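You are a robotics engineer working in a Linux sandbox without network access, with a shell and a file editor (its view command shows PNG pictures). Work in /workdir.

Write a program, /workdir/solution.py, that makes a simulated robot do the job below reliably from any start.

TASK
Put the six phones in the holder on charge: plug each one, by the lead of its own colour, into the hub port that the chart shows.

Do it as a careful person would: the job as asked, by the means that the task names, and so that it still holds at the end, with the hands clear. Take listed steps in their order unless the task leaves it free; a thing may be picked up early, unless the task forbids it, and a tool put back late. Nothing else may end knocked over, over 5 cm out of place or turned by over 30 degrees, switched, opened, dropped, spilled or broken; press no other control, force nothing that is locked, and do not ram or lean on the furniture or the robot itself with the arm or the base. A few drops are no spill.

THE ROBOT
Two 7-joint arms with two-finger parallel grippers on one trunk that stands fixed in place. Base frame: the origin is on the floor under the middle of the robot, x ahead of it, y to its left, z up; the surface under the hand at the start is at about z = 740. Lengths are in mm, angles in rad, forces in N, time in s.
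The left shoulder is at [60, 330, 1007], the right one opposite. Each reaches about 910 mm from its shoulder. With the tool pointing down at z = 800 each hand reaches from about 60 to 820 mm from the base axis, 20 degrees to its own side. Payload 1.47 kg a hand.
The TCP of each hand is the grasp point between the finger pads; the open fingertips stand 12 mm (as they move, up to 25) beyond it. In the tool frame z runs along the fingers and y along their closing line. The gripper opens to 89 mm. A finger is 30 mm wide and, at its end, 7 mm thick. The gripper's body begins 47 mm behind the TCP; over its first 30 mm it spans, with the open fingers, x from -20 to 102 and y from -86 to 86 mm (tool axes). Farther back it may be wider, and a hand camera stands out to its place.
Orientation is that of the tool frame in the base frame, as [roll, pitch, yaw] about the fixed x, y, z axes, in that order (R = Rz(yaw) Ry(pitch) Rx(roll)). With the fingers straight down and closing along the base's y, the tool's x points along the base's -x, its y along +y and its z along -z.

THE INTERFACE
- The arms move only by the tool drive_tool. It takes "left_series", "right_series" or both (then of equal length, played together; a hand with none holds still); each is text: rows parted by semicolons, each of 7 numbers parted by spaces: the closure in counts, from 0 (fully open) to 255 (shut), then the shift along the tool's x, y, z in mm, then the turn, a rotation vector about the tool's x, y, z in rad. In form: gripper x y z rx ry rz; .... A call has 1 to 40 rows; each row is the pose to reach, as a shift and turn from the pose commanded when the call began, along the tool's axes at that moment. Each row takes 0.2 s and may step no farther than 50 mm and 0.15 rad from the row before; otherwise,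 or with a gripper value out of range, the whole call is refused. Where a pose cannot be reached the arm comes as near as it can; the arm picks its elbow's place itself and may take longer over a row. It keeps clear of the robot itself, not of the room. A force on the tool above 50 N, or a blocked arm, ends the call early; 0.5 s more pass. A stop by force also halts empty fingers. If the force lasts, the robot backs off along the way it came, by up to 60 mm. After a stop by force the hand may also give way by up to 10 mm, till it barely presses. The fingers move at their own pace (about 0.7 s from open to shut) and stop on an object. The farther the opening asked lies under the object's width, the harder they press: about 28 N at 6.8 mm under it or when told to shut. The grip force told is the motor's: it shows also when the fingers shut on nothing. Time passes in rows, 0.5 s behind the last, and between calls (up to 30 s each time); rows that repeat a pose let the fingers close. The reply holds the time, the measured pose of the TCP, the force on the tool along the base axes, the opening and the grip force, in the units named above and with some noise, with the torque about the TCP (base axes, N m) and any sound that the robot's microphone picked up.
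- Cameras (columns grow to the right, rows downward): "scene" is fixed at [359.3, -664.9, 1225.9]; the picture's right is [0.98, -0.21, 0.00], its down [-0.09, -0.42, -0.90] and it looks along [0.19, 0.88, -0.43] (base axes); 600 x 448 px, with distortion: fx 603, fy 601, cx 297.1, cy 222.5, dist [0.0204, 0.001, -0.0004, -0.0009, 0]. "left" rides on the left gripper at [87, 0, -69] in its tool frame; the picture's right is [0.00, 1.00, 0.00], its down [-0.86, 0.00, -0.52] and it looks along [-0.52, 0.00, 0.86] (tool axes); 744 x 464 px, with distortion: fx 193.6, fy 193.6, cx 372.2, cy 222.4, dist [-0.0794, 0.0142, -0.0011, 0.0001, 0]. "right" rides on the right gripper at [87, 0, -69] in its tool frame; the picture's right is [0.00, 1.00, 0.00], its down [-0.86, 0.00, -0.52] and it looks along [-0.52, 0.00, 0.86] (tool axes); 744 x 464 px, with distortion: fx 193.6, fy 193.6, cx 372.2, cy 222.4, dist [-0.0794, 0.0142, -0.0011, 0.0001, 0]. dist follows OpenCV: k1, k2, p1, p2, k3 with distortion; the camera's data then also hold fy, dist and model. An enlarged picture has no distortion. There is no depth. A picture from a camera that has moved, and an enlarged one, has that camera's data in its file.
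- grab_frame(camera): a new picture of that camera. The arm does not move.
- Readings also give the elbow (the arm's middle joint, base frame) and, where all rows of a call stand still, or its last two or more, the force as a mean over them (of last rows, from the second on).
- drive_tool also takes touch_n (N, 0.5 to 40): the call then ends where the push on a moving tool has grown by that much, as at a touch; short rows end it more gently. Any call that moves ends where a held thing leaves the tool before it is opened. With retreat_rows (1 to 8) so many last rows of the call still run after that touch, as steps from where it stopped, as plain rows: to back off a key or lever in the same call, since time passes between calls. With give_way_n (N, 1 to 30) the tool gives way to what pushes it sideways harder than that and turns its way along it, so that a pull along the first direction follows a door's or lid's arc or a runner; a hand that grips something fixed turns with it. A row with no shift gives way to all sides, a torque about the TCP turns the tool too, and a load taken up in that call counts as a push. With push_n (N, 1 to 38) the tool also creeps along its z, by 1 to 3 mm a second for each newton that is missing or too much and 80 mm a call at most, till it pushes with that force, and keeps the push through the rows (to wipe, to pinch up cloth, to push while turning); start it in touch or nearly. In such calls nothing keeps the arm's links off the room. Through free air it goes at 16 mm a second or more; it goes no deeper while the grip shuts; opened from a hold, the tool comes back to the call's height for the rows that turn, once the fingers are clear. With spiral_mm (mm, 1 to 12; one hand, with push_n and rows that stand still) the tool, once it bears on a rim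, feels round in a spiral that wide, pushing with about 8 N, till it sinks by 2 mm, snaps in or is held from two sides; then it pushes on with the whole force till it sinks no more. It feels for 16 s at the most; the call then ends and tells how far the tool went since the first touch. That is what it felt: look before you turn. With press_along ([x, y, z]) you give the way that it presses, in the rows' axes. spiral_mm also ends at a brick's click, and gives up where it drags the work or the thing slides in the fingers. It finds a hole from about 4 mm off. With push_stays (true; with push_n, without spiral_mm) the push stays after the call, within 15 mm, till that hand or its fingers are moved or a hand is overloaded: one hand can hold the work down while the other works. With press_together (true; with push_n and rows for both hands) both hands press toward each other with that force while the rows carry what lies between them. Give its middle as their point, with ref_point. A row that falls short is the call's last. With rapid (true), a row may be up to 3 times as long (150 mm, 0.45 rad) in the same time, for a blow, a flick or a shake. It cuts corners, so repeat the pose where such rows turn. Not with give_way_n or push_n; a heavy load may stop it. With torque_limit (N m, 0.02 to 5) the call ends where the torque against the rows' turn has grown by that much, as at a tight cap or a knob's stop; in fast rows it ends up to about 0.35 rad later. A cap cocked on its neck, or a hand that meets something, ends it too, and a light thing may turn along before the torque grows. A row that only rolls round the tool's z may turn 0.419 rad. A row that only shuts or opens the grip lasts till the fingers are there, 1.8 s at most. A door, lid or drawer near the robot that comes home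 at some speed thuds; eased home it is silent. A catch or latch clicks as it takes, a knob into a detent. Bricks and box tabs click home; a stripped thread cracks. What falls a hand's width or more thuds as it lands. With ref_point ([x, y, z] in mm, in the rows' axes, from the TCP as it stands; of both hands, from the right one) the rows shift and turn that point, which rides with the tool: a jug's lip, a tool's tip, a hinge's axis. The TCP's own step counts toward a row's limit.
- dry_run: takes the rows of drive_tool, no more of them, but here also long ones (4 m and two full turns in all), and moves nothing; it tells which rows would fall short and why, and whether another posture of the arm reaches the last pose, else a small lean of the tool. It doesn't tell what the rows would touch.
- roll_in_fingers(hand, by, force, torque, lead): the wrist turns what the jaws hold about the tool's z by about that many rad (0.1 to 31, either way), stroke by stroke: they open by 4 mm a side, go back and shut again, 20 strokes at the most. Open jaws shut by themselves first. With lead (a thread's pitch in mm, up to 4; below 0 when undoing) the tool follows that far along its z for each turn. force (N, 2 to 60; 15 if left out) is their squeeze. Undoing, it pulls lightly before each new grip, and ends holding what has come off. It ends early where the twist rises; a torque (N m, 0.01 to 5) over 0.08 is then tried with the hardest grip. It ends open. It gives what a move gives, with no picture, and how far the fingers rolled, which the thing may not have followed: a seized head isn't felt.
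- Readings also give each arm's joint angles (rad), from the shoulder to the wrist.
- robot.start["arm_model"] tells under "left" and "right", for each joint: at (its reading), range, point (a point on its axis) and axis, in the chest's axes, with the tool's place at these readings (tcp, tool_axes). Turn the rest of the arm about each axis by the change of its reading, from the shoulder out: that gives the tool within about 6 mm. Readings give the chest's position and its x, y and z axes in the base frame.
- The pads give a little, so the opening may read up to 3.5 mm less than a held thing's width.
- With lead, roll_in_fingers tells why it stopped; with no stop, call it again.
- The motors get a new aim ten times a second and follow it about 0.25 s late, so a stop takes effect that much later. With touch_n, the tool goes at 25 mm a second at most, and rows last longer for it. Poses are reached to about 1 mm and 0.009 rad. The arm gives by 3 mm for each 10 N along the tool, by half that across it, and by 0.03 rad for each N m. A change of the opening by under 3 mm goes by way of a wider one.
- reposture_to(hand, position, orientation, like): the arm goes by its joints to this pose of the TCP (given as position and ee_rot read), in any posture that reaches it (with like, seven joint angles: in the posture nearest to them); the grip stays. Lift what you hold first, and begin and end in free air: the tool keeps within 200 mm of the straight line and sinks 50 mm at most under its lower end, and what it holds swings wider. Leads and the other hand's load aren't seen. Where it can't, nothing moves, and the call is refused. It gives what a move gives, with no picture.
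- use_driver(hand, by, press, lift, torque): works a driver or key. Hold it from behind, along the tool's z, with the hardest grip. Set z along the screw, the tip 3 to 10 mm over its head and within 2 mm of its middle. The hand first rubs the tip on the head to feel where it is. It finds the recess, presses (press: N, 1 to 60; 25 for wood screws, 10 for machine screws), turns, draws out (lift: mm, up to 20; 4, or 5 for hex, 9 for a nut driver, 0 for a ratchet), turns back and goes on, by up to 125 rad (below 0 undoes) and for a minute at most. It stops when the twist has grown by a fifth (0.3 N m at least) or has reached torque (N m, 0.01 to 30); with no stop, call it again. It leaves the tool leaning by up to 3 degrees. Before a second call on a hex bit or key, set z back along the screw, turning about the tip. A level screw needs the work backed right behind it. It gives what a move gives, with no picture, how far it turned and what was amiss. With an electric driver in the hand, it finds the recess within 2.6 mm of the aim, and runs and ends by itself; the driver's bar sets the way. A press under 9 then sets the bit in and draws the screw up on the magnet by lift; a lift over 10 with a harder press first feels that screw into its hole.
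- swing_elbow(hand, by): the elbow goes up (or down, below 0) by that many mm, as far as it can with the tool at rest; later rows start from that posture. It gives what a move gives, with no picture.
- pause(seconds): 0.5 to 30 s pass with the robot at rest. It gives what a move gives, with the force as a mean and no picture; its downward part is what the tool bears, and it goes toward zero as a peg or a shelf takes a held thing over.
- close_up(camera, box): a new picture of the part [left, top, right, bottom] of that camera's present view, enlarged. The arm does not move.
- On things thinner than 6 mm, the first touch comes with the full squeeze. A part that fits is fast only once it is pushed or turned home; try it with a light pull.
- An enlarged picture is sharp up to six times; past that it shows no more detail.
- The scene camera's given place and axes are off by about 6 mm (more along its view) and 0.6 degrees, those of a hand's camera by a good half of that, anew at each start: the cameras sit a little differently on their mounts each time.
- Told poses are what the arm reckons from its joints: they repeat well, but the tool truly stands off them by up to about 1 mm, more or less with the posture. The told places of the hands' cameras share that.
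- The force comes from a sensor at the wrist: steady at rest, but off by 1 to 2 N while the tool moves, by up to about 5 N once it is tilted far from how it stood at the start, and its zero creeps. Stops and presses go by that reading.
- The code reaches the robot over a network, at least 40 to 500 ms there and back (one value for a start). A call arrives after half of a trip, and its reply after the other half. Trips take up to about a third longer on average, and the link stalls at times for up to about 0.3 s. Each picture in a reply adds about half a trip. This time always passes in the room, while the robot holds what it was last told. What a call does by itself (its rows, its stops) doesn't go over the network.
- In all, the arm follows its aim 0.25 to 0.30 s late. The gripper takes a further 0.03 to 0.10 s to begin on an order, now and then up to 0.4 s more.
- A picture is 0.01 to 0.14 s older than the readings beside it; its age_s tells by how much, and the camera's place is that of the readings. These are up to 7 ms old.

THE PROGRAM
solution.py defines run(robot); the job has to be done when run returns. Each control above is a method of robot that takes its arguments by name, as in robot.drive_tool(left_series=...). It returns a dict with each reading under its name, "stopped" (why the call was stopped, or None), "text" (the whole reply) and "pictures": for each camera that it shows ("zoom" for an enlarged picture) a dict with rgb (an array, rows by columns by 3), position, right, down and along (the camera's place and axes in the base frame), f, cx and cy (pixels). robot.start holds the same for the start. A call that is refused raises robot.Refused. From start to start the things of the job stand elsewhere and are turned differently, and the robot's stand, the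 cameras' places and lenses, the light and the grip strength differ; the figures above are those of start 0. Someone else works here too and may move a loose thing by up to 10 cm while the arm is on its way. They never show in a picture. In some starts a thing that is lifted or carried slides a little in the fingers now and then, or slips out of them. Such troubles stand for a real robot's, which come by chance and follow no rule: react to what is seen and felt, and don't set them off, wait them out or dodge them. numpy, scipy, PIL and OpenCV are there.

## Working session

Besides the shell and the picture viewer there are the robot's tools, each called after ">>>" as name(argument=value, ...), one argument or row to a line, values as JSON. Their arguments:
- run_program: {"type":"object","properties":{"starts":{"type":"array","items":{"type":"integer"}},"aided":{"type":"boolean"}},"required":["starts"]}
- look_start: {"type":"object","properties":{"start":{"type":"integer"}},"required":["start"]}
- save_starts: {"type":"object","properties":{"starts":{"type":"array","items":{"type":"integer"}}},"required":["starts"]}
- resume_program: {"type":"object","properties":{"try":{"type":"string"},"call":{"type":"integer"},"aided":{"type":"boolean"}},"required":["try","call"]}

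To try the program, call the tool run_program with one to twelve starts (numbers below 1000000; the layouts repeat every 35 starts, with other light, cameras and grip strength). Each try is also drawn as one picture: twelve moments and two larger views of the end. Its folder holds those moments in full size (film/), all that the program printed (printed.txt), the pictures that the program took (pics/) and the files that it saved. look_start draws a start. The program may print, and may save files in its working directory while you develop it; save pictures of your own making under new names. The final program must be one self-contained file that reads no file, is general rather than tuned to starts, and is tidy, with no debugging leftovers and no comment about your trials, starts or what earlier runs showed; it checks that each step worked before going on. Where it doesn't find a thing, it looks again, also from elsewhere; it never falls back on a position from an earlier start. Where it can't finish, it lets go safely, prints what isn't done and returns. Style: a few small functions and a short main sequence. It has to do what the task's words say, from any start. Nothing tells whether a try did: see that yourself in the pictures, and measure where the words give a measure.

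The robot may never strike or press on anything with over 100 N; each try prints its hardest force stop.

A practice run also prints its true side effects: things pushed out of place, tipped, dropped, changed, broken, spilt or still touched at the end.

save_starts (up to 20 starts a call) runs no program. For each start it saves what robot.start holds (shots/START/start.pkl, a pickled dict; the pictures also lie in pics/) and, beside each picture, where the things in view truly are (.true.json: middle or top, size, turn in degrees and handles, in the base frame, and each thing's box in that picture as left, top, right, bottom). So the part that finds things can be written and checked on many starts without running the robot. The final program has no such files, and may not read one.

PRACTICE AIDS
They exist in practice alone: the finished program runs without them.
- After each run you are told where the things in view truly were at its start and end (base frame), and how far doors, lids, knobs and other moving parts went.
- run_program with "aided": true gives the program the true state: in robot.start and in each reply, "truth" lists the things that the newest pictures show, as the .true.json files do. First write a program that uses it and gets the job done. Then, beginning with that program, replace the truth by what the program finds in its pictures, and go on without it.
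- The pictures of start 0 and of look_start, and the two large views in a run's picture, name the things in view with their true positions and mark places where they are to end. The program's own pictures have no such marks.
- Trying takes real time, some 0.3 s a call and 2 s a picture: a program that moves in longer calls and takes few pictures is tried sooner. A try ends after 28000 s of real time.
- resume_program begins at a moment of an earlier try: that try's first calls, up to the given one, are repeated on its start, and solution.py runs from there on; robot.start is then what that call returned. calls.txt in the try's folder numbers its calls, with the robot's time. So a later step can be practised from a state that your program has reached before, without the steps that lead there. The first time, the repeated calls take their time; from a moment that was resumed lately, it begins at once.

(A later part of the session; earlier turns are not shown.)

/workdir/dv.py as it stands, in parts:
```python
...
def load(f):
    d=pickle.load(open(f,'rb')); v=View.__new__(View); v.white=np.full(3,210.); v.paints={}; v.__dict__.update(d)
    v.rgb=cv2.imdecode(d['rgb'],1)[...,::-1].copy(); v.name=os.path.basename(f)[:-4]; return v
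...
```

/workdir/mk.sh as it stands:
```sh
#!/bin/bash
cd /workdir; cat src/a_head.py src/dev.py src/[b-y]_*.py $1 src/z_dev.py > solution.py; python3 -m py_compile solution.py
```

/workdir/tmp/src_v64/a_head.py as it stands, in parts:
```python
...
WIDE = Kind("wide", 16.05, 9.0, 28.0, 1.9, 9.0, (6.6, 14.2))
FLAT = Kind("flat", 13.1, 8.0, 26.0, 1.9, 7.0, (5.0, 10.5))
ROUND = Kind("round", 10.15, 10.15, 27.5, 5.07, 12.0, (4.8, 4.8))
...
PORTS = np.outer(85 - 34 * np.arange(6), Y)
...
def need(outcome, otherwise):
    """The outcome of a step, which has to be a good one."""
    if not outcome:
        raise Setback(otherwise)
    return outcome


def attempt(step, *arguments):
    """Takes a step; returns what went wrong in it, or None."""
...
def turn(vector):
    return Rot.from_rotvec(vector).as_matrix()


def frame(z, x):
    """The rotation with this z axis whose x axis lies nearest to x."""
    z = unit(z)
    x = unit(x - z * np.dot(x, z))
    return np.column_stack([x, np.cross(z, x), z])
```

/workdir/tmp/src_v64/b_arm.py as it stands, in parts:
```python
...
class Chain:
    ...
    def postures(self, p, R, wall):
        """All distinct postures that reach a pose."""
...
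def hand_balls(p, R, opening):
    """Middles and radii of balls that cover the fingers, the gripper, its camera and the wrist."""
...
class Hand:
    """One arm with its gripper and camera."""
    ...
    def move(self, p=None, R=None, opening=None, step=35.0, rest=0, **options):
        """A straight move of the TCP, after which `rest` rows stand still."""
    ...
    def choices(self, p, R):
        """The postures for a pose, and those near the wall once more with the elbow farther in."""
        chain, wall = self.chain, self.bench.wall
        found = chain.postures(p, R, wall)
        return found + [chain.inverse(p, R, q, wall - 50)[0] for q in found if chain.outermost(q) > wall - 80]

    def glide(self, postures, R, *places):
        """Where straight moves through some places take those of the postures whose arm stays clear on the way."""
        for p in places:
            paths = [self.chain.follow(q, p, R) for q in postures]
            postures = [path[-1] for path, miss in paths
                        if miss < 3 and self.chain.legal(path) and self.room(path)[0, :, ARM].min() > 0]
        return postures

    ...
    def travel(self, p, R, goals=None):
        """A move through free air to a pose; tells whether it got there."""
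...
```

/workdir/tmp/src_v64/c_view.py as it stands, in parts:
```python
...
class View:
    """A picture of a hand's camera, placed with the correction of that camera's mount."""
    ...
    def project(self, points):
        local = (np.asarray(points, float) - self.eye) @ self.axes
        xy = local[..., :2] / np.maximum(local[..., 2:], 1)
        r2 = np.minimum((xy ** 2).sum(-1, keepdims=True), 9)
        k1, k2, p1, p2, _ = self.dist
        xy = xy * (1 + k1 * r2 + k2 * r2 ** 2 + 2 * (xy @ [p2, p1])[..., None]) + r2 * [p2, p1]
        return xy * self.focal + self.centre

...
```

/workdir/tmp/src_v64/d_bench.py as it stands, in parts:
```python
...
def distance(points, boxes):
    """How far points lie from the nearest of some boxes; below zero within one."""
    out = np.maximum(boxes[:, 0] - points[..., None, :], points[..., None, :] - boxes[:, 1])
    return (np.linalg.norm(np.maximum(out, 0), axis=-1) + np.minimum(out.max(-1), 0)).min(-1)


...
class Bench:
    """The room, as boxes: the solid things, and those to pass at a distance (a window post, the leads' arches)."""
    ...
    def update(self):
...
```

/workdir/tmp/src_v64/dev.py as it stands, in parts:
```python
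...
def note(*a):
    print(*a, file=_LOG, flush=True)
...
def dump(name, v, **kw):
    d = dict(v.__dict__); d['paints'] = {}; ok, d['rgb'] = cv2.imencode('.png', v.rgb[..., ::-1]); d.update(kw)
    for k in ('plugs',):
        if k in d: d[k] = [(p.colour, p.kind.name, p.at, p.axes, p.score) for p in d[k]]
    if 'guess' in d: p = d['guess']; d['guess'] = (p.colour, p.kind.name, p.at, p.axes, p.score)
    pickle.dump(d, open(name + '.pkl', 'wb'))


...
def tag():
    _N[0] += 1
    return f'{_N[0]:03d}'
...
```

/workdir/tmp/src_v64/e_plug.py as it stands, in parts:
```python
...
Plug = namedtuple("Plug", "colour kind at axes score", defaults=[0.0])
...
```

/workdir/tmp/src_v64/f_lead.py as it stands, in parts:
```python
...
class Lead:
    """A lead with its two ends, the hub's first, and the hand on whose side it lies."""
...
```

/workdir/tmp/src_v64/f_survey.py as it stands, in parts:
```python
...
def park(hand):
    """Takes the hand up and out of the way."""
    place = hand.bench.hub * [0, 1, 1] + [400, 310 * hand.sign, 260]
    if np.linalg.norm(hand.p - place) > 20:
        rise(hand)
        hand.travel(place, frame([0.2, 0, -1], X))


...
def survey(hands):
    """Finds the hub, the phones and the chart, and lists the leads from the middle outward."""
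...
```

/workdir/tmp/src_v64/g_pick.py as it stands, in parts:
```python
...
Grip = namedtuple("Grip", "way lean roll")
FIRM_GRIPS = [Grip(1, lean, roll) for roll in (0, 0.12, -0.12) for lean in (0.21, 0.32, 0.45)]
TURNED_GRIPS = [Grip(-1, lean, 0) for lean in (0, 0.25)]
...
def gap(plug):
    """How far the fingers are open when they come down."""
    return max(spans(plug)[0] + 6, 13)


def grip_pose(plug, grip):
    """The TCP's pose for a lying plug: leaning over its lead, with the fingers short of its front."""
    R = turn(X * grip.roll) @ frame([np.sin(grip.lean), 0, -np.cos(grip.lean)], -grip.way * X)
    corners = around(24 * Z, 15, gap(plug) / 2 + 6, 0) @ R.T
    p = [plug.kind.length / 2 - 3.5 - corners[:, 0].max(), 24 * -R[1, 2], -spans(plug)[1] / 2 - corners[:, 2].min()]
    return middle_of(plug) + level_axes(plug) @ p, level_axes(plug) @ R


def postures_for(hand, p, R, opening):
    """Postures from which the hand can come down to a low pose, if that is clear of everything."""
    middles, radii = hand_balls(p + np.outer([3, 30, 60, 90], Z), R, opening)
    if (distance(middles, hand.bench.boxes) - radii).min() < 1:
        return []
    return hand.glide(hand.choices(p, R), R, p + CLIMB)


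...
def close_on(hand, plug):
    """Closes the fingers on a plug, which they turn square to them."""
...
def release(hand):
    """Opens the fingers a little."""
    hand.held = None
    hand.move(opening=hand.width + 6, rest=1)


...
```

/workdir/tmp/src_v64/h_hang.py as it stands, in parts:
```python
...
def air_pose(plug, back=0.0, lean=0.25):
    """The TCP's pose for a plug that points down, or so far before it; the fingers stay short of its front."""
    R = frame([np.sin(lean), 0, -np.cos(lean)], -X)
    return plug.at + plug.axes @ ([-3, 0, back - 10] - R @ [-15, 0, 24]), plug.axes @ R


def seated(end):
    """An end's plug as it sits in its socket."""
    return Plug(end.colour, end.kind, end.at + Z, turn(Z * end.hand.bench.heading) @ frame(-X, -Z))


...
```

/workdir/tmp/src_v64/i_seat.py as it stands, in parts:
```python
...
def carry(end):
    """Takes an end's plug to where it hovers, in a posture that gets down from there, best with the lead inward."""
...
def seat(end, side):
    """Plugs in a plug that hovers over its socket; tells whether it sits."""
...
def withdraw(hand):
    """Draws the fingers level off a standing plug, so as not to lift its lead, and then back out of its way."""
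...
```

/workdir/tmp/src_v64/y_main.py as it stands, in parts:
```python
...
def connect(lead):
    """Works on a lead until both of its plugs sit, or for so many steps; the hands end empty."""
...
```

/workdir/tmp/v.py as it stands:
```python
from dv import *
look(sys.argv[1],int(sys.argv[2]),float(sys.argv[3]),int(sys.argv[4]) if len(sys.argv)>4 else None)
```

```bash
cd /workdir && ls runs/036_start116 | head -20; grep -n "=====\|SETBACK\|HEARD\|grip \|width\|search" runs/036_start116/log.txt | cut -c1-260 | sed -n '/blue/,$p' | tail -70
```

```text
001_search_yellow.pkl
002_close_yellow.pkl
003_hang_yellow.pkl
004_hang_yellow.pkl
005_near_yellow.pkl
006_held_yellow.pkl
007_socket_yellow.pkl
008_seated_yellow.pkl
009_held_yellow.pkl
010_socket_yellow.pkl
011_seated_yellow.pkl
012_scene.pkl
013_search_green.pkl
014_close_green.pkl
015_hang_green.pkl
016_hang_green.pkl
017_near_green.pkl
018_held_green.pkl
019_socket_green.pkl
020_seated_green.pkl
1207:search 70 30 ['blue wide [472.5  83.2 743.6] yaw=-120 dip=0 roll=9 s=0.53', 'blue wide [473.5  86.3 745.7] yaw=-120 dip=0 roll=9 s=0.77']
1210:search 70 290 ['blue wide [472.5  83.2 743.6] yaw=-120 dip=0 roll=9 s=0.53', 'blue wide [473.5  86.3 745.7] yaw=-120 dip=0 roll=9 s=0.77']
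1212:search 40 160 ['blue wide [472.5  83.2 743.6] yaw=-120 dip=0 roll=9 s=0.53', 'blue wide [473.5  86.3 745.7] yaw=-120 dip=0 roll=9 s=0.77']
1215:search -40 -170 ['blue wide [472.5  83.2 743.6] yaw=-120 dip=0 roll=9 s=0.53', 'blue wide [473.5  86.3 745.7] yaw=-120 dip=0 roll=9 s=0.77']
1217:search 70 -170 ['blue wide [472.5  83.2 743.6] yaw=-120 dip=0 roll=9 s=0.53', 'blue wide [473.5  86.3 745.7] yaw=-120 dip=0 roll=9 s=0.77']
1236:SETBACK it lies out of sight or out of reach
1237:===== blue fetch 1 1442.8 call 924
1241:search -70 220 ['blue wide [473.1  83.8 743.4] yaw=-120 dip=1 roll=8 s=0.50']
1244:search -70 20 ['blue wide [473.1  83.8 743.4] yaw=-120 dip=1 roll=8 s=0.50', 'blue wide [473.8  86.2 745.9] yaw=-120 dip=0 roll=9 s=0.76']
1246:search 70 30 ['blue wide [473.1  83.8 743.4] yaw=-120 dip=1 roll=8 s=0.50', 'blue wide [473.8  86.2 745.9] yaw=-120 dip=0 roll=9 s=0.76', 'blue wide [629.9 136.8 747.7] yaw=-116 dip=0 roll=-88 s=0.51']
1249:search 70 290 ['blue wide [473.1  83.8 743.4] yaw=-120 dip=1 roll=8 s=0.50', 'blue wide [473.8  86.2 745.9] yaw=-120 dip=0 roll=9 s=0.76', 'blue wide [629.9 136.8 747.7] yaw=-116 dip=0 roll=-88 s=0.51']
1251:search 40 160 ['blue wide [473.8  86.2 745.9] yaw=-120 dip=0 roll=9 s=0.76', 'blue wide [629.9 136.8 747.7] yaw=-116 dip=0 roll=-88 s=0.51', 'blue wide [472.4  86.1 745.1] yaw=-117 dip=1 roll=2 s=0.48']
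1254:search -40 -170 ['blue wide [473.8  86.2 745.9] yaw=-120 dip=0 roll=9 s=0.76', 'blue wide [629.9 136.8 747.7] yaw=-116 dip=0 roll=-88 s=0.51', 'blue wide [472.4  86.1 745.1] yaw=-117 dip=1 roll=2 s=0.48']
1256:search 70 -170 ['blue wide [629.9 136.8 747.7] yaw=-116 dip=0 roll=-88 s=0.51', 'blue wide [472.4  86.1 745.1] yaw=-117 dip=1 roll=2 s=0.48', 'blue wide [ 655.7 -347.7  744.5] yaw=179 dip=-1 roll=-5 s=0.49']
1293:SETBACK it lies out of sight or out of reach
1294:===== blue fetch 2 1479.2 call 944
1298:search -70 220 ['blue wide [473.1  83.8 743.7] yaw=-120 dip=0 roll=8 s=0.51']
1301:search -70 20 ['blue wide [473.1  83.8 743.7] yaw=-120 dip=0 roll=8 s=0.51', 'blue wide [474.   86.2 745.8] yaw=-120 dip=1 roll=9 s=0.77']
1303:search 70 30 ['blue wide [473.1  83.8 743.7] yaw=-120 dip=0 roll=8 s=0.51', 'blue wide [474.   86.2 745.8] yaw=-120 dip=1 roll=9 s=0.77']
1306:search 70 290 ['blue wide [473.1  83.8 743.7] yaw=-120 dip=0 roll=8 s=0.51', 'blue wide [474.   86.2 745.8] yaw=-120 dip=1 roll=9 s=0.77']
1308:search 40 160 ['blue wide [473.1  83.8 743.7] yaw=-120 dip=0 roll=8 s=0.51', 'blue wide [474.   86.2 745.8] yaw=-120 dip=1 roll=9 s=0.77', 'blue wide [472.   85.7 745.2] yaw=-118 dip=1 roll=2 s=0.48']
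1311:search -40 -170 ['blue wide [473.1  83.8 743.7] yaw=-120 dip=0 roll=8 s=0.51', 'blue wide [474.   86.2 745.8] yaw=-120 dip=1 roll=9 s=0.77', 'blue wide [472.   85.7 745.2] yaw=-118 dip=1 roll=2 s=0.48']
1313:search 70 -170 ['blue wide [474.   86.2 745.8] yaw=-120 dip=1 roll=9 s=0.77', 'blue wide [472.   85.7 745.2] yaw=-118 dip=1 roll=2 s=0.48', 'blue wide [ 713.8 -347.5  744.5] yaw=1 dip=-1 roll=4 s=0.51']
1350:SETBACK it lies out of sight or out of reach
1351:===== blue fetch 3 1512.1 call 964
1355:search -70 220 ['blue wide [472.3  82.9 743.5] yaw=-120 dip=1 roll=7 s=0.51']
1358:search -70 20 ['blue wide [472.3  82.9 743.5] yaw=-120 dip=1 roll=7 s=0.51', 'blue wide [473.9  85.9 745.9] yaw=-120 dip=0 roll=9 s=0.78']
1360:search 70 30 ['blue wide [472.3  82.9 743.5] yaw=-120 dip=1 roll=7 s=0.51', 'blue wide [473.9  85.9 745.9] yaw=-120 dip=0 roll=9 s=0.78']
1363:search 70 290 ['blue wide [472.3  82.9 743.5] yaw=-120 dip=1 roll=7 s=0.51', 'blue wide [473.9  85.9 745.9] yaw=-120 dip=0 roll=9 s=0.78']
1365:search 40 160 ['blue wide [472.3  82.9 743.5] yaw=-120 dip=1 roll=7 s=0.51', 'blue wide [473.9  85.9 745.9] yaw=-120 dip=0 roll=9 s=0.78']
1368:search -40 -170 ['blue wide [472.3  82.9 743.5] yaw=-120 dip=1 roll=7 s=0.51', 'blue wide [473.9  85.9 745.9] yaw=-120 dip=0 roll=9 s=0.78']
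1370:search 70 -170 ['blue wide [472.3  82.9 743.5] yaw=-120 dip=1 roll=7 s=0.51', 'blue wide [473.9  85.9 745.9] yaw=-120 dip=0 roll=9 s=0.78']
1389:SETBACK it lies out of sight or out of reach
1390:===== blue fetch 4 1544.2 call 984
1394:search -70 220 ['blue wide [473.3  84.1 743.3] yaw=-120 dip=1 roll=9 s=0.51']
1397:search -70 20 ['blue wide [473.3  84.1 743.3] yaw=-120 dip=1 roll=9 s=0.51', 'blue wide [473.8  85.9 745.9] yaw=-120 dip=0 roll=8 s=0.78']
1399:search 70 30 ['blue wide [473.3  84.1 743.3] yaw=-120 dip=1 roll=9 s=0.51', 'blue wide [473.8  85.9 745.9] yaw=-120 dip=0 roll=8 s=0.78']
1402:search 70 290 ['blue wide [473.3  84.1 743.3] yaw=-120 dip=1 roll=9 s=0.51', 'blue wide [473.8  85.9 745.9] yaw=-120 dip=0 roll=8 s=0.78']
1404:search 40 160 ['blue wide [473.3  84.1 743.3] yaw=-120 dip=1 roll=9 s=0.51', 'blue wide [473.8  85.9 745.9] yaw=-120 dip=0 roll=8 s=0.78']
1407:search -40 -170 ['blue wide [473.3  84.1 743.3] yaw=-120 dip=1 roll=9 s=0.51', 'blue wide [473.8  85.9 745.9] yaw=-120 dip=0 roll=8 s=0.78']
1409:search 70 -170 ['blue wide [473.3  84.1 743.3] yaw=-120 dip=1 roll=9 s=0.51', 'blue wide [473.8  85.9 745.9] yaw=-120 dip=0 roll=8 s=0.78', 'blue wide [ 655.8 -347.7  744.4] yaw=179 dip=-0 roll=-5 s=0.47']
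1437:SETBACK it lies out of sight or out of reach
1438:===== blue fetch 5 1574.6 call 1004
1442:search -70 220 ['blue wide [472.1  81.5 743. ] yaw=-120 dip=1 roll=8 s=0.51']
1445:search -70 20 ['blue wide [472.1  81.5 743. ] yaw=-120 dip=1 roll=8 s=0.51', 'blue wide [473.4  86.2 745.8] yaw=-120 dip=0 roll=9 s=0.78']
1447:search 70 30 ['blue wide [472.1  81.5 743. ] yaw=-120 dip=1 roll=8 s=0.51', 'blue wide [473.4  86.2 745.8] yaw=-120 dip=0 roll=9 s=0.78', 'blue wide [629.7 136.7 747.8] yaw=-116 dip=-0 roll=-88 s=0.55']
1450:search 70 290 ['blue wide [472.1  81.5 743. ] yaw=-120 dip=1 roll=8 s=0.51', 'blue wide [473.4  86.2 745.8] yaw=-120 dip=0 roll=9 s=0.78', 'blue wide [629.7 136.7 747.8] yaw=-116 dip=-0 roll=-88 s=0.55']
1452:search 40 160 ['blue wide [473.4  86.2 745.8] yaw=-120 dip=0 roll=9 s=0.78', 'blue wide [629.7 136.7 747.8] yaw=-116 dip=-0 roll=-88 s=0.55', 'blue wide [472.2  86.6 745.3] yaw=-118 dip=0 roll=3 s=0.49']
1455:search -40 -170 ['blue wide [473.4  86.2 745.8] yaw=-120 dip=0 roll=9 s=0.78', 'blue wide [629.7 136.7 747.8] yaw=-116 dip=-0 roll=-88 s=0.55', 'blue wide [472.2  86.6 745.3] yaw=-118 dip=0 roll=3 s=0.49']
1457:search 70 -170 ['blue wide [629.7 136.7 747.8] yaw=-116 dip=-0 roll=-88 s=0.55', 'blue wide [472.2  86.6 745.3] yaw=-118 dip=0 roll=3 s=0.49', 'blue wide [ 712.4 -347.5  744.7] yaw=1 dip=0 roll=4 s=0.46']
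1494:SETBACK it lies out of sight or out of reach
1495:===== blue fetch 6 1606.3 call 1024
1499:search -70 220 ['blue wide [472.2  81.6 743. ] yaw=-120 dip=1 roll=7 s=0.50']
1502:search -70 20 ['blue wide [472.2  81.6 743. ] yaw=-120 dip=1 roll=7 s=0.50', 'blue wide [473.7  86.1 745.7] yaw=-120 dip=1 roll=8 s=0.78']
1504:search 70 30 ['blue wide [472.2  81.6 743. ] yaw=-120 dip=1 roll=7 s=0.50', 'blue wide [473.7  86.1 745.7] yaw=-120 dip=1 roll=8 s=0.78', 'blue wide [629.6 136.2 747.7] yaw=-116 dip=0 roll=-88 s=0.52']
1507:search 70 290 ['blue wide [472.2  81.6 743. ] yaw=-120 dip=1 roll=7 s=0.50', 'blue wide [473.7  86.1 745.7] yaw=-120 dip=1 roll=8 s=0.78', 'blue wide [629.6 136.2 747.7] yaw=-116 dip=0 roll=-88 s=0.52']
1509:search 40 160 ['blue wide [473.7  86.1 745.7] yaw=-120 dip=1 roll=8 s=0.78', 'blue wide [629.6 136.2 747.7] yaw=-116 dip=0 roll=-88 s=0.52', 'blue wide [472.2  85.9 745.2] yaw=-118 dip=1 roll=3 s=0.47']
1512:search -40 -170 ['blue wide [473.7  86.1 745.7] yaw=-120 dip=1 roll=8 s=0.78', 'blue wide [629.6 136.2 747.7] yaw=-116 dip=0 roll=-88 s=0.52', 'blue wide [472.2  85.9 745.2] yaw=-118 dip=1 roll=3 s=0.47']
1514:search 70 -170 ['blue wide [629.6 136.2 747.7] yaw=-116 dip=0 roll=-88 s=0.52', 'blue wide [472.2  85.9 745.2] yaw=-118 dip=1 roll=3 s=0.47', 'blue wide [ 712.4 -347.3  744.7] yaw=0 dip=0 roll=4 s=0.49']
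1551:SETBACK it lies out of sight or out of reach
1552:===== blue fetch 7 1637.5 call 1044
1556:search -70 220 ['blue wide [472.8  81.6 742.8] yaw=-119 dip=1 roll=6 s=0.48']
1559:search -70 20 ['blue wide [472.8  81.6 742.8] yaw=-119 dip=1 roll=6 s=0.48', 'blue wide [474.1  86.3 745.8] yaw=-119 dip=1 roll=9 s=0.78']
1561:search 70 30 ['blue wide [472.8  81.6 742.8] yaw=-119 dip=1 roll=6 s=0.48', 'blue wide [474.1  86.3 745.8] yaw=-119 dip=1 roll=9 s=0.78']
1564:search 70 290 ['blue wide [472.8  81.6 742.8] yaw=-119 dip=1 roll=6 s=0.48', 'blue wide [474.1  86.3 745.8] yaw=-119 dip=1 roll=9 s=0.78']
1566:search 40 160 ['blue wide [474.1  86.3 745.8] yaw=-119 dip=1 roll=9 s=0.78', 'blue wide [634.9 101.4 747.6] yaw=163 dip=0 roll=70 s=0.46', 'blue wide [471.6  85.7 745. ] yaw=-118 dip=1 roll=2 s=0.46']
1569:search -40 -170 ['blue wide [474.1  86.3 745.8] yaw=-119 dip=1 roll=9 s=0.78', 'blue wide [634.9 101.4 747.6] yaw=163 dip=0 roll=70 s=0.46', 'blue wide [471.6  85.7 745. ] yaw=-118 dip=1 roll=2 s=0.46']
1571:search 70 -170 ['blue wide [634.9 101.4 747.6] yaw=163 dip=0 roll=70 s=0.46', 'blue wide [471.6  85.7 745. ] yaw=-118 dip=1 roll=2 s=0.46', 'blue wide [ 655.9 -347.5  744.7] yaw=179 dip=-1 roll=-5 s=0.47']
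1608:SETBACK it lies out of sight or out of reach
1609:===== all inspect 0 1666.7 call 1064
```

```bash
cd /workdir && sed -n 1218,1237p runs/036_start116/log.txt | cut -c1-200; grep -n "=====" runs/036_start116/log.txt | grep -v "fetch [2-7]" | cut -c1-100 | tail -32; grep -n "HEARD" runs/036_start116/log.txt; cat tmp/mock.py | head -80
```

```text
NOTRAVEL right [485.01 106.38 917.08] [ 0.49  0.87 -0.1   0.85 -0.5  -0.18 -0.21  0.   -0.98] 0
NOTRAVEL right [486.06 108.21 917.98] [ 0.47  0.87 -0.16  0.82 -0.5  -0.27 -0.31  0.   -0.95] 0
NOTRAVEL right [487.14 110.09 918.62] [ 0.45  0.87 -0.22  0.78 -0.5  -0.38 -0.43  0.   -0.9 ] 0
NOTRAVEL right [482.58 107.78 918.96] [ 0.51  0.86 -0.    0.84 -0.49 -0.24 -0.21  0.12 -0.97] 0
NOTRAVEL right [483.7  109.57 919.86] [ 0.51  0.86 -0.06  0.8  -0.49 -0.33 -0.31  0.12 -0.94] 0
NOTRAVEL right [484.9  111.37 920.49] [ 0.49  0.86 -0.12  0.75 -0.49 -0.43 -0.43  0.12 -0.89] 0
NOTRAVEL right [487.45 104.98 918.96] [ 0.47  0.86 -0.21  0.86 -0.49 -0.12 -0.21 -0.12 -0.97] 0
NOTRAVEL right [488.43 106.86 919.86] [ 0.44  0.86 -0.26  0.84 -0.49 -0.22 -0.31 -0.12 -0.94] 0
NOTRAVEL right [489.38 108.8  920.49] [ 0.4   0.86 -0.31  0.81 -0.49 -0.32 -0.43 -0.12 -0.89] 0
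NOTRAVEL right [483.93 103.36 914.84] [ 0.48  0.87 -0.1   0.85 -0.49 -0.18 -0.21  0.   -0.98] 0
NOTRAVEL right [484.98 105.19 915.74] [ 0.47  0.87 -0.16  0.83 -0.49 -0.27 -0.31  0.   -0.95] 0
NOTRAVEL right [486.04 107.07 916.38] [ 0.45  0.87 -0.22  0.78 -0.49 -0.38 -0.43  0.   -0.9 ] 0
NOTRAVEL right [481.49 104.75 916.73] [ 0.51  0.86 -0.    0.84 -0.49 -0.24 -0.21  0.12 -0.97] 0
NOTRAVEL right [482.61 106.54 917.62] [ 0.5   0.86 -0.06  0.81 -0.49 -0.33 -0.31  0.12 -0.94] 0
NOTRAVEL right [483.79 108.35 918.25] [ 0.49  0.86 -0.12  0.76 -0.49 -0.43 -0.43  0.12 -0.89] 0
NOTRAVEL right [486.37 101.97 916.73] [ 0.46  0.86 -0.2   0.86 -0.49 -0.12 -0.21 -0.12 -0.97] 0
NOTRAVEL right [487.35 103.85 917.62] [ 0.44  0.86 -0.25  0.84 -0.49 -0.22 -0.31 -0.12 -0.94] 0
NOTRAVEL right [488.29 105.79 918.25] [ 0.4   0.86 -0.31  0.81 -0.49 -0.32 -0.43 -0.12 -0.89] 0
SETBACK it lies out of sight or out of reach
===== blue fetch 1 1442.8 call 924
297:===== white let_go 0 387.6 call 257
315:===== white fetch 0 425.3 call 275
346:===== white MIRROR 0 469.0 call 302
365:===== white let_go 0 498.6 call 322
385:===== white hand_over 0 525.4 call 340
405:===== white plug_in 0 555.8 call 358
427:===== white plug_in 0 581.2 call 374
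452:===== blue fetch 0 611.0 call 394
471:===== blue fetch 1 634.2 call 410
493:===== blue let_go 0 660.2 call 428
513:===== blue fetch 0 700.8 call 448
535:===== blue hand_over 0 728.6 call 466
554:===== blue plug_in 0 757.9 call 485
576:===== blue plug_in 0 778.5 call 501
603:===== all inspect 0 815.7 call 522
627:===== blue fetch 0 839.4 call 545
651:===== blue let_go 0 871.8 call 565
655:===== blue fetch 0 874.7 call 568
677:===== blue fetch 1 893.2 call 580
967:===== purple fetch 0 1119.5 call 719
985:===== purple hand_over 0 1142.6 call 733
1006:===== purple plug_in 0 1172.0 call 754
1029:===== purple plug_in 0 1194.7 call 771
1056:===== red fetch 0 1223.8 call 792
1085:===== red let_go 0 1250.0 call 808
1108:===== red fetch 0 1295.7 call 829
1130:===== red hand_over 0 1323.9 call 847
1149:===== red plug_in 0 1354.0 call 866
1172:===== red plug_in 0 1376.3 call 883
1197:===== blue fetch 0 1406.4 call 903
1237:===== blue fetch 1 1442.8 call 924
1609:===== all inspect 0 1666.7 call 1064
600:HEARD pop
652:HEARD thud
"""kinematic dry run of the whole job with perfect sight: python3 tmp/mock.py [starts] [swap]"""
from dv import *
import json, time, re
LOG=[]; lib.note=lambda *a:LOG.append(' '.join(map(str,a))); lib.log=lambda k,h,*a:LOG.append(f'   {k} {h.side[0]} {h.p.round()} {h.q.round(2)}') if 'moves' in sys.argv else None; lib.STEPS=13; lib.dump=lambda *a,**k:None; lib.truth_of=lambda *a:''; lib._CALLS=[0]
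ONLY=[a for a in sys.argv if a in PAINTS]
HUBS={14:(393,80),26:(493,130),27:(543,80),0:(543,130),30:(543,130),**{k:(493,80) for k in (2,9,12,13,15,17,24,25,29)}}
LAY,CO=lay_out,close_on; MODE=next((a for a in sys.argv if a in ('lay','far','mirror','unplug','slip')),'')
class Rb:
    class Refused(Exception): pass
    def __init__(s,st): s.start=pickle.load(open(f'/workdir/shots/{st}/start.pkl','rb')); s.r=dict(s.start); s.calls=0; s.gap=1e9; s.taut=0; s.worst=''; s.out=-1e9; s.where=''
    def put(s,h,q,w=None):
        for qq in np.linspace(h.q,q,8):
            a,ra=h.chain.balls(qq,20); b,rb=h.other.chain.balls(h.other.q,20); g=(np.linalg.norm(a[:,None]-b,axis=-1)-ra[:,None]-rb).min()
            if g<s.gap: s.gap=g; G=np.linalg.norm(a[:,None]-b,axis=-1)-ra[:,None]-rb; i,j=np.unravel_index(G.argmin(),G.shape); s.worst=[l.split()[2] for l in LOG if l.startswith('==')][-1:]+[h.side[0],int(i),int(j),s.lead and s.lead.port.done,a[i].round().tolist(),b[j].round().tolist()]
            p,R=h.chain.forward(qq)[:2]
            o=h.chain.outermost(qq)-h.bench.wall
            if o>s.out: s.out=o; s.where=[l.split()[2] for l in LOG if l.startswith('==')][-1:]
            if s.lead:
                rears=[]
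                for e in s.lead.ends:
                    if e.done: rears.append(e.at+50*Z)
                    elif e.hand.held:
                        pp,RR=(p,R) if e.hand is h else (e.hand.p,e.hand.R); rears.append(pp+RR@(e.hand.held.at-50*e.hand.held.axes[:,0]))
                if len(rears)==2 and not s.fresh:
                    s.taut=max(s.taut,np.linalg.norm(rears[0]-rears[1]))
                    if np.linalg.norm(rears[0]-rears[1])>340: LOG.append(f'TAUT {h.side} {[e.done for e in s.lead.ends]}')
        if np.abs(q-h.q).max()>0.02: s.fresh=False
        s.r[h.side+'_position']=p; s.r[h.side+'_ee_rot']=Rot.from_matrix(R).as_euler('xyz'); s.r[h.side+'_joint angles']=q
        if w is not None: s.r[h.side+'_width']=w
        s.calls+=1; s.r['stopped']=None; s.r['heard']=''; return s.r
    def reposture_to(s,hand,position,like,orientation): return s.put(s.h[hand],np.array(like))
    def pause(s,seconds): return s.r
    def grab_frame(s,camera): return {'pictures':{'scene':s.start['pictures']['scene']}}
    def drive_tool(s,**k):
        side='left' if 'left_series' in k else 'right'; h=s.h[side]; v=np.array(k[side+'_series'].split(';')[-1].split(),float)
        p,R=h.p+h.R@v[1:4],h.R@turn(v[4:]); q=h.q
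        path,miss=h.chain.follow(q,p,R); q=path[-1]
        if miss>3 or not ((path>h.chain.range[:,0]+0.03)&(path<h.chain.range[:,1]-0.03)).all(): LOG.append(f'SHORT {side} {miss:.0f} '+[l.split()[2] for l in LOG if l.startswith('==')][-1]+str(q.round(1)))
        w=88.7*(1-v[0]/255)
        if v[0]==255:
            w=(h.held.kind if h.held else s.kind).width
            if h.width>w+2: s.fresh=True
        r=s.put(h,q,w)
        if 'push_n' in k: r['heard']='snap'
        return r
def job(st,swap=False):
    LOG.clear(); rb=Rb(st); b=Bench(); b.hub=np.array([*HUBS.get(st%35,(543,30)),775.]); L,Rr=[Hand(rb,s,b) for s in ('left','right')]; L.other,Rr.other=Rr,L; rb.h={'left':L,'right':Rr}; rb.lead=None
    for h in (L,Rr): h.hear(rb.put(h,h.q)); h.look=lambda *a:None
    b.leads=[Lead(L if y>0 else Rr,c,b.hub+PORTS[n-1],b.hub+[161,y,z],k) for c,k,y,z,n in (('yellow',FLAT,-37,100,3),('green',FLAT,37,100,4),('white',ROUND,-111,84,6),('blue',ROUND,111,84,1),('purple',FLAT,-185,100,5),('red',FLAT,185,100,2))]
    b.update(); T={t['name']:t for f in glob.glob(f'/workdir/shots/{st}/pics/*.true.json') for t in (lambda t:t if isinstance(t,list) else t['things'])(json.load(open(f)))}
    laid={}; rng=np.random.default_rng(st+sum(int(a[4:]) for a in sys.argv if a.startswith('seed'))); rel={}
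    def HP(v,c,kind,spot,way):
        h=next(e for l in b.leads if l.colour==c for e in l.ends if e.kind is not kind).hand; F=frame(Z,h.R[:,2])
        if c not in rel: rel[c]=(np.array([-35,0,-432])+rng.uniform(-1,1,3)*[22,35,18], turn(Z*rng.uniform(-1.57,1.57))@frame(-X,-Z)@turn([0,rng.uniform(-.35,.35),rng.uniform(-.6,.6)]))
        return Plug(c,kind,h.p+F@rel[c][0],F@rel[c][1],0.8)
    def search(lead):
        hand=lead.hand; out=[]
        if lead.port.done: return []
        if lead.colour in laid:
            sg=laid[lead.colour]; mid=b.hub*[1,.5,1]+[-100,0,-31]
            out=[Plug(lead.colour,lead.phone.kind,mid+[0,270*sg,0],turn(Z*(sg*np.pi/2+rng.uniform(-.3,.3))),0.8),Plug(lead.colour,WIDE,mid+[0,-85*sg,0],turn(Z*(-sg*np.pi/2)),0.8)]
            spot=b.hub+[-70,220*hand.sign,-30]; park(hand.other); hand.aim(spot+300*Z,spot-40*X); out=out[MODE=='mirror':]
            return sorted(itertools.product(lead.loose,out),key=lambda w:detour(lead,*w))
        for nm,kind,dy in (('small',lead.phone.kind,-30),('wide',WIDE,0)):
            t=T.get(f'{lead.colour} {nm} plug') or dict(centre=T['purple charging lead']['centre']+np.array([120,dy,2]),yaw=-90)
            a=turn(Z*np.radians(t['yaw']+90)); out.append(Plug(lead.colour,kind,np.array(t['centre'])+13*a[:,0],a,0.8))
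        spot=b.hub+[40,160*hand.sign,-30]; park(hand.other); hand.aim(spot+300*Z,spot-40*X)
        ways=sorted(itertools.product(lead.loose,out[MODE in ('lay','mirror','far'):]),key=lambda w:detour(lead,*w))
        return [w for w in ways if MODE not in ('lay','mirror') or w[0].hand is hand]
    lib.search=search; lib.close_look=lambda lead,hand,p:p; lib.find_socket=lambda v,at,*a:(at,1); lib.feel_held=lambda *a:None; lib.still_view=lambda *a:None
    once=set()
    def sight_held(h):
        if MODE=='unplug' and h.held.kind is not WIDE and h.held.colour not in once: once.add(h.held.colour); h.firm=False
        if MODE=='slip' and h.held.kind is WIDE and h.held.colour not in once: once.add(h.held.colour); h.firm=False
        need(h.firm,'turned')
    lib.sight_held=sight_held
    for h in (L,Rr): h.look=lambda *a:None
    lib.hanging_plug=HP; lib.fit_plug=lambda v,p,*a:p
    def lay(h): laid[h.held.colour]=h.sign; LAY(h)
    lib.lay_out=lay
```

```bash
cd /workdir && ./mk.sh && export PYTHONPATH=$PYTHONPATH:/workdir:/workdir/tmp && python3 -c "import dv" && cat > tmp/g116.py <<'E'
from dv import *
import types
lib.note=lambda *a:None
rb=types.SimpleNamespace(start=pickle.load(open('/workdir/shots/11/start.pkl','rb')))
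b=Bench(); b.hub=np.array([543,30,775.]); L,Rr=[Hand(rb,s,b) for s in ('left','right')]; L.other,Rr.other=Rr,L
b.leads=[Lead(L if y>0 else Rr,c,b.hub+PORTS[n-1],b.hub+[161,y,z],k) for c,k,y,z,n in (('yellow',FLAT,-37,100,3),('green',FLAT,37,100,4),('white',ROUND,-111,84,6),('blue',ROUND,111,84,1),('purple',FLAT,-185,100,5),('red',FLAT,185,100,2))]
for l in b.leads:
    l.phone.done=True; l.port.done=l.colour!='blue'
b.update()
for h in (L,Rr):
    h.q=h.chain.postures(b.hub*[0,1,1]+[400,310*h.sign,260],frame([0.2,0,-1],X),b.wall)[0]; h.width=30
plug=Plug('blue',WIDE,np.array([473.8,86.2,745.]),turn(Z*np.radians(-120)),0.8)
for h in (Rr,L):
  for g in FIRM_GRIPS+TURNED_GRIPS+[Grip(1,0.05,0),Grip(1,0.05,0.12),Grip(1,.1,.25),Grip(1,.1,-.25)]:
    p,R=grip_pose(plug,g); m,r=hand_balls(p+np.outer([3,30,60,90],Z),R,gap(plug)); d=distance(m,b.boxes)-r
    print(h.side,g,d.min().round(1),np.unravel_index(d.argmin(),d.shape),len(h.choices(p,R)),len(postures_for(h,p,R,gap(plug))))
E
python3 tmp/g116.py; python3 tmp/v.py "036_start116/*search_blue*" 1 1 >/dev/null 2>&1; ls runs/036_start116 | grep -n "scene\|inspect_blue" | tr '\n' ' '
```

```text
right Grip(way=1, lean=0.21, roll=0) -9.6 (np.int64(0), np.int64(4)) 3 0
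right Grip(way=1, lean=0.32, roll=0) -10.1 (np.int64(0), np.int64(4)) 3 0
right Grip(way=1, lean=0.45, roll=0) -10.5 (np.int64(0), np.int64(4)) 0 0
right Grip(way=1, lean=0.21, roll=0.12) -8.0 (np.int64(0), np.int64(4)) 3 0
right Grip(way=1, lean=0.32, roll=0.12) -8.7 (np.int64(0), np.int64(4)) 3 0
right Grip(way=1, lean=0.45, roll=0.12) -9.2 (np.int64(0), np.int64(4)) 0 0
right Grip(way=1, lean=0.21, roll=-0.12) -14.9 (np.int64(0), np.int64(10)) 3 0
right Grip(way=1, lean=0.32, roll=-0.12) -11.3 (np.int64(0), np.int64(4)) 3 0
right Grip(way=1, lean=0.45, roll=-0.12) -11.5 (np.int64(0), np.int64(4)) 0 0
right Grip(way=-1, lean=0, roll=0) -8.2 (np.int64(0), np.int64(7)) 3 0
right Grip(way=-1, lean=0.25, roll=0) -9.8 (np.int64(0), np.int64(7)) 3 0
right Grip(way=1, lean=0.05, roll=0) -8.5 (np.int64(0), np.int64(4)) 3 0
right Grip(way=1, lean=0.05, roll=0.12) -6.8 (np.int64(0), np.int64(4)) 3 0
right Grip(way=1, lean=0.1, roll=0.25) -5.2 (np.int64(0), np.int64(4)) 3 0
right Grip(way=1, lean=0.1, roll=-0.25) -14.6 (np.int64(0), np.int64(12)) 3 0
left Grip(way=1, lean=0.21, roll=0) -9.6 (np.int64(0), np.int64(4)) 8 0
left Grip(way=1, lean=0.32, roll=0) -10.1 (np.int64(0), np.int64(4)) 6 0
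left Grip(way=1, lean=0.45, roll=0) -10.5 (np.int64(0), np.int64(4)) 6 0
left Grip(way=1, lean=0.21, roll=0.12) -8.0 (np.int64(0), np.int64(4)) 8 0
left Grip(way=1, lean=0.32, roll=0.12) -8.7 (np.int64(0), np.int64(4)) 6 0
left Grip(way=1, lean=0.45, roll=0.12) -9.2 (np.int64(0), np.int64(4)) 6 0
left Grip(way=1, lean=0.21, roll=-0.12) -14.9 (np.int64(0), np.int64(10)) 8 0
left Grip(way=1, lean=0.32, roll=-0.12) -11.3 (np.int64(0), np.int64(4)) 8 0
left Grip(way=1, lean=0.45, roll=-0.12) -11.5 (np.int64(0), np.int64(4)) 4 0
left Grip(way=-1, lean=0, roll=0) -8.2 (np.int64(0), np.int64(7)) 8 0
left Grip(way=-1, lean=0.25, roll=0) -9.8 (np.int64(0), np.int64(7)) 9 0
left Grip(way=1, lean=0.05, roll=0) -8.5 (np.int64(0), np.int64(4)) 8 0
left Grip(way=1, lean=0.05, roll=0.12) -6.8 (np.int64(0), np.int64(4)) 9 0
left Grip(way=1, lean=0.1, roll=0.25) -5.2 (np.int64(0), np.int64(4)) 9 0
left Grip(way=1, lean=0.1, roll=-0.25) -14.6 (np.int64(0), np.int64(12)) 6 0
12:012_scene.pkl 24:024_scene.pkl 31:031_scene.pkl 38:038_scene.pkl 45:045_scene.pkl 66:066_scene.pkl 69:069_scene.pkl 72:072_scene.pkl 84:084_inspect_blue.pkl 85:085_scene.pkl 88:088_inspect_blue.pkl 89:089_inspect_blue.pkl 90:090_inspect_blue.pkl 91:091_inspect_blue.pkl 99:099_scene.pkl 102:102_scene.pkl 110:110_scene.pkl 118:118_scene.pkl 126:126_scene.pkl 134:134_scene.pkl 142:142_scene.pkl 150:150_scene.pkl 158:158_scene.pkl 170:170_scene.pkl 173:173_scene.pkl 185:185_scene.pkl 193:193_scene.pkl 201:201_scene.pkl 209:209_scene.pkl 217:217_scene.pkl 225:225_scene.pkl 233:233_scene.pkl 241:241_scene.pkl 249:249_scene.pkl 252:252_inspect_blue.pkl 
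```

```bash
cd /workdir && export PYTHONPATH=$PYTHONPATH:/workdir:/workdir/tmp && ls runs/036_start116 | sed -n '80,104p' | tr '\n' ' '; python3 tmp/v.py "036_start116/085_scene* 036_start116/099_scene* 036_start116/102_scene* 036_start116/249_scene*" 2 1.2
```

```text
080_seated_blue.pkl 081_held_blue.pkl 082_socket_blue.pkl 083_seated_blue.pkl 084_inspect_blue.pkl 085_scene.pkl 086_inspect_green.pkl 087_inspect_green.pkl 088_inspect_blue.pkl 089_inspect_blue.pkl 090_inspect_blue.pkl 091_inspect_blue.pkl 092_inspect_yellow.pkl 093_inspect_yellow.pkl 094_inspect_white.pkl 095_inspect_white.pkl 096_search_blue.pkl 097_search_blue.pkl 098_close_blue.pkl 099_scene.pkl 100_search_blue.pkl 101_search_blue.pkl 102_scene.pkl 103_search_blue.pkl 104_search_blue.pkl 
```

View /workdir/tmp/a.png

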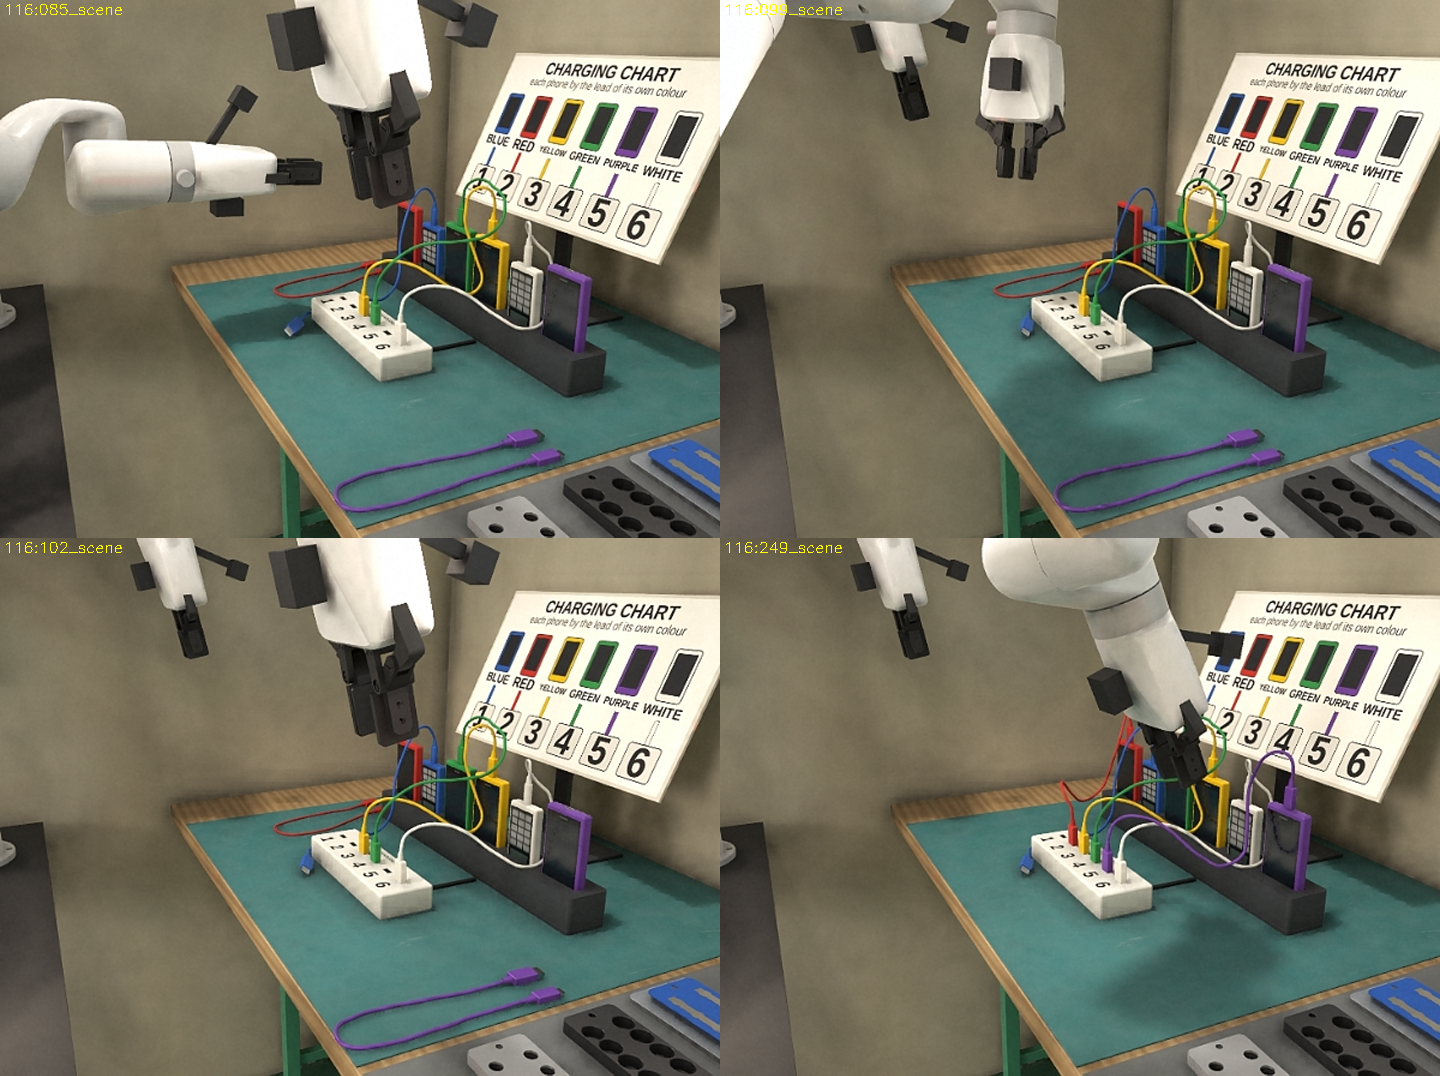

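```bash
cd /workdir && cat > tmp/probe4.py <<'E'
def shot(hand, end):
    sc = View(hand.robot.start['pictures']['scene'], hand); c = sc.project(np.array([end.at - 35 * Z]))[0]
    box = [int(c[0] - 75), int(c[1] - 60), int(c[0] + 75), int(c[1] + 60)]
    dump(f'{tag()}_shot', View(hand.robot.close_up(camera='scene', box=box)['pictures']['zoom'], hand))
def grab(end):
    hand, plug = end.hand, seated(end)
    p, R = air_pose(plug)
    before = p + [-35, 0, 5]
    hand.move(opening=plug.kind.width + 6)
    goals = hand.glide(hand.choices(p, R), R, before)
    gets_to = lambda place: hand.travel(place, R, hand.glide(goals, R, place))
    need(any(gets_to(before + z * Z) for z in (50, 100, 150)), "its port is out of reach")
    for place in (before, p):
        hand.move(place, R, step=15, rest=1)
    close_on(hand, plug)
def pull(end, F, way):
    hand = end.hand; n = len(hand.bench.sounds)
    hand.move(rest=3); f0, p0 = hand.force, hand.p; gone = 0; up = 0
    show = lambda w: note('PULL', end.colour, F, way, w, np.round(hand.p - p0, 1), np.round(hand.force - f0, 1), np.round(hand.reply[hand.side + '_wrist_torque'], 2), hand.width, hand.bench.sounds[n:])
    while gone < 14 and (f0 - hand.force) @ way < F:
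        hand.move(hand.p + way, rest=3); gone += 1; show('side')
    while up < 14 and 'pop' not in hand.bench.sounds[n:]:
        hand.move(hand.p + 2 * Z, rest=3); up += 2; show('up')
    shot(hand, end)
    if 'pop' in hand.bench.sounds[n:]:
        hand.move(hand.p - gone * way + 0 * Z, step=3, rest=2); show('centre')
        hand.move(hand.p + 16 * Z, step=3, rest=3); show('clear'); shot(hand, end)
        return True
    hand.move(hand.p - gone * way, step=3, rest=2); show('centre')
    hand.move(hand.p - up * Z, step=3, rest=3); show('down')
    return False
def run(robot):
    bench = Bench()
    left, right = hands = [Hand(robot, side, bench) for side in ("left", "right")]
    left.other, right.other = right, left
    survey(hands)
    k = int(abs(robot.start['right_position'][0]) * 10) % 2
    for colour in (('yellow', 'blue'), ('white', 'green'))[k]:
        lead = next(l for l in bench.leads if l.colour == colour); end = lead.phone; hand = end.hand
        if attempt(fetch, lead) or not (hand.held and hand.firm):
            note('PULL skip', colour)
            connect(lead); continue
        park(hand.other)
        if not (carry(end) and (seat(end, 1) or seat(end, -1))): note('PULL noseat'); return
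        end.done = True; release(hand); withdraw(hand); bench.update(); shot(hand, end)
        grab(end)
        for F, way in ((1.5, hand.sign * Y), (3, hand.sign * Y), (5, -hand.sign * Y), (2, X), (4, X)):
            if pull(end, F, way):
                end.done = False; bench.update(); hand.move(hand.p + [-30, 0, 60], step=25)
                connect(lead); break
        else:
            release(hand); withdraw(hand)
E
./mk.sh tmp/probe4.py; python3 - <<'E'
import pickle
for s in range(12):
    st=pickle.load(open(f'/workdir/shots/{s}/start.pkl','rb')); print(s,int(abs(st['right_position'][0])*10)%2,end='; ')
E
grep -n "class View" -A22 src/c_view.py
```

```text
0 0; 1 1; 2 1; 3 1; 4 0; 5 1; 6 0; 7 1; 8 1; 9 1; 10 0; 11 1; 3:class View:
4-    """A picture of a hand's camera, placed with the correction of that camera's mount."""
5-
6-    def __init__(self, picture, hand):
7-        self.rgb, self.white, self.paints = np.asarray(picture["rgb"]), hand.white, {}
8-        self.focal = np.array([picture["f"], picture.get("fy", picture["f"])])
9-        self.centre = np.array([picture["cx"], picture["cy"]])
10-        self.dist = np.array(picture.get("dist", np.zeros(5)), float)
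11-        self.told = np.array(picture["position"]), np.column_stack([picture[k] for k in ("right", "down", "along")])
12-        self.place(hand.mount)
13-        self.tool, self.mount, self.truths = (hand.p.copy(), hand.R.copy()), hand.mount.copy(), hand.reply.get('truth') #DEV
14-
15-    def place(self, mount):
16-        self.eye, self.axes = self.told[0] + self.told[1] @ mount[:3], self.told[1] @ turn(mount[3:])
17-        return self
18-
19-    def project(self, points):
20-        local = (np.asarray(points, float) - self.eye) @ self.axes
21-        xy = local[..., :2] / np.maximum(local[..., 2:], 1)
22-        r2 = np.minimum((xy ** 2).sum(-1, keepdims=True), 9)
23-        k1, k2, p1, p2, _ = self.dist
24-        xy = xy * (1 + k1 * r2 + k2 * r2 ** 2 + 2 * (xy @ [p2, p1])[..., None]) + r2 * [p2, p1]
25-        return xy * self.focal + self.centre
```

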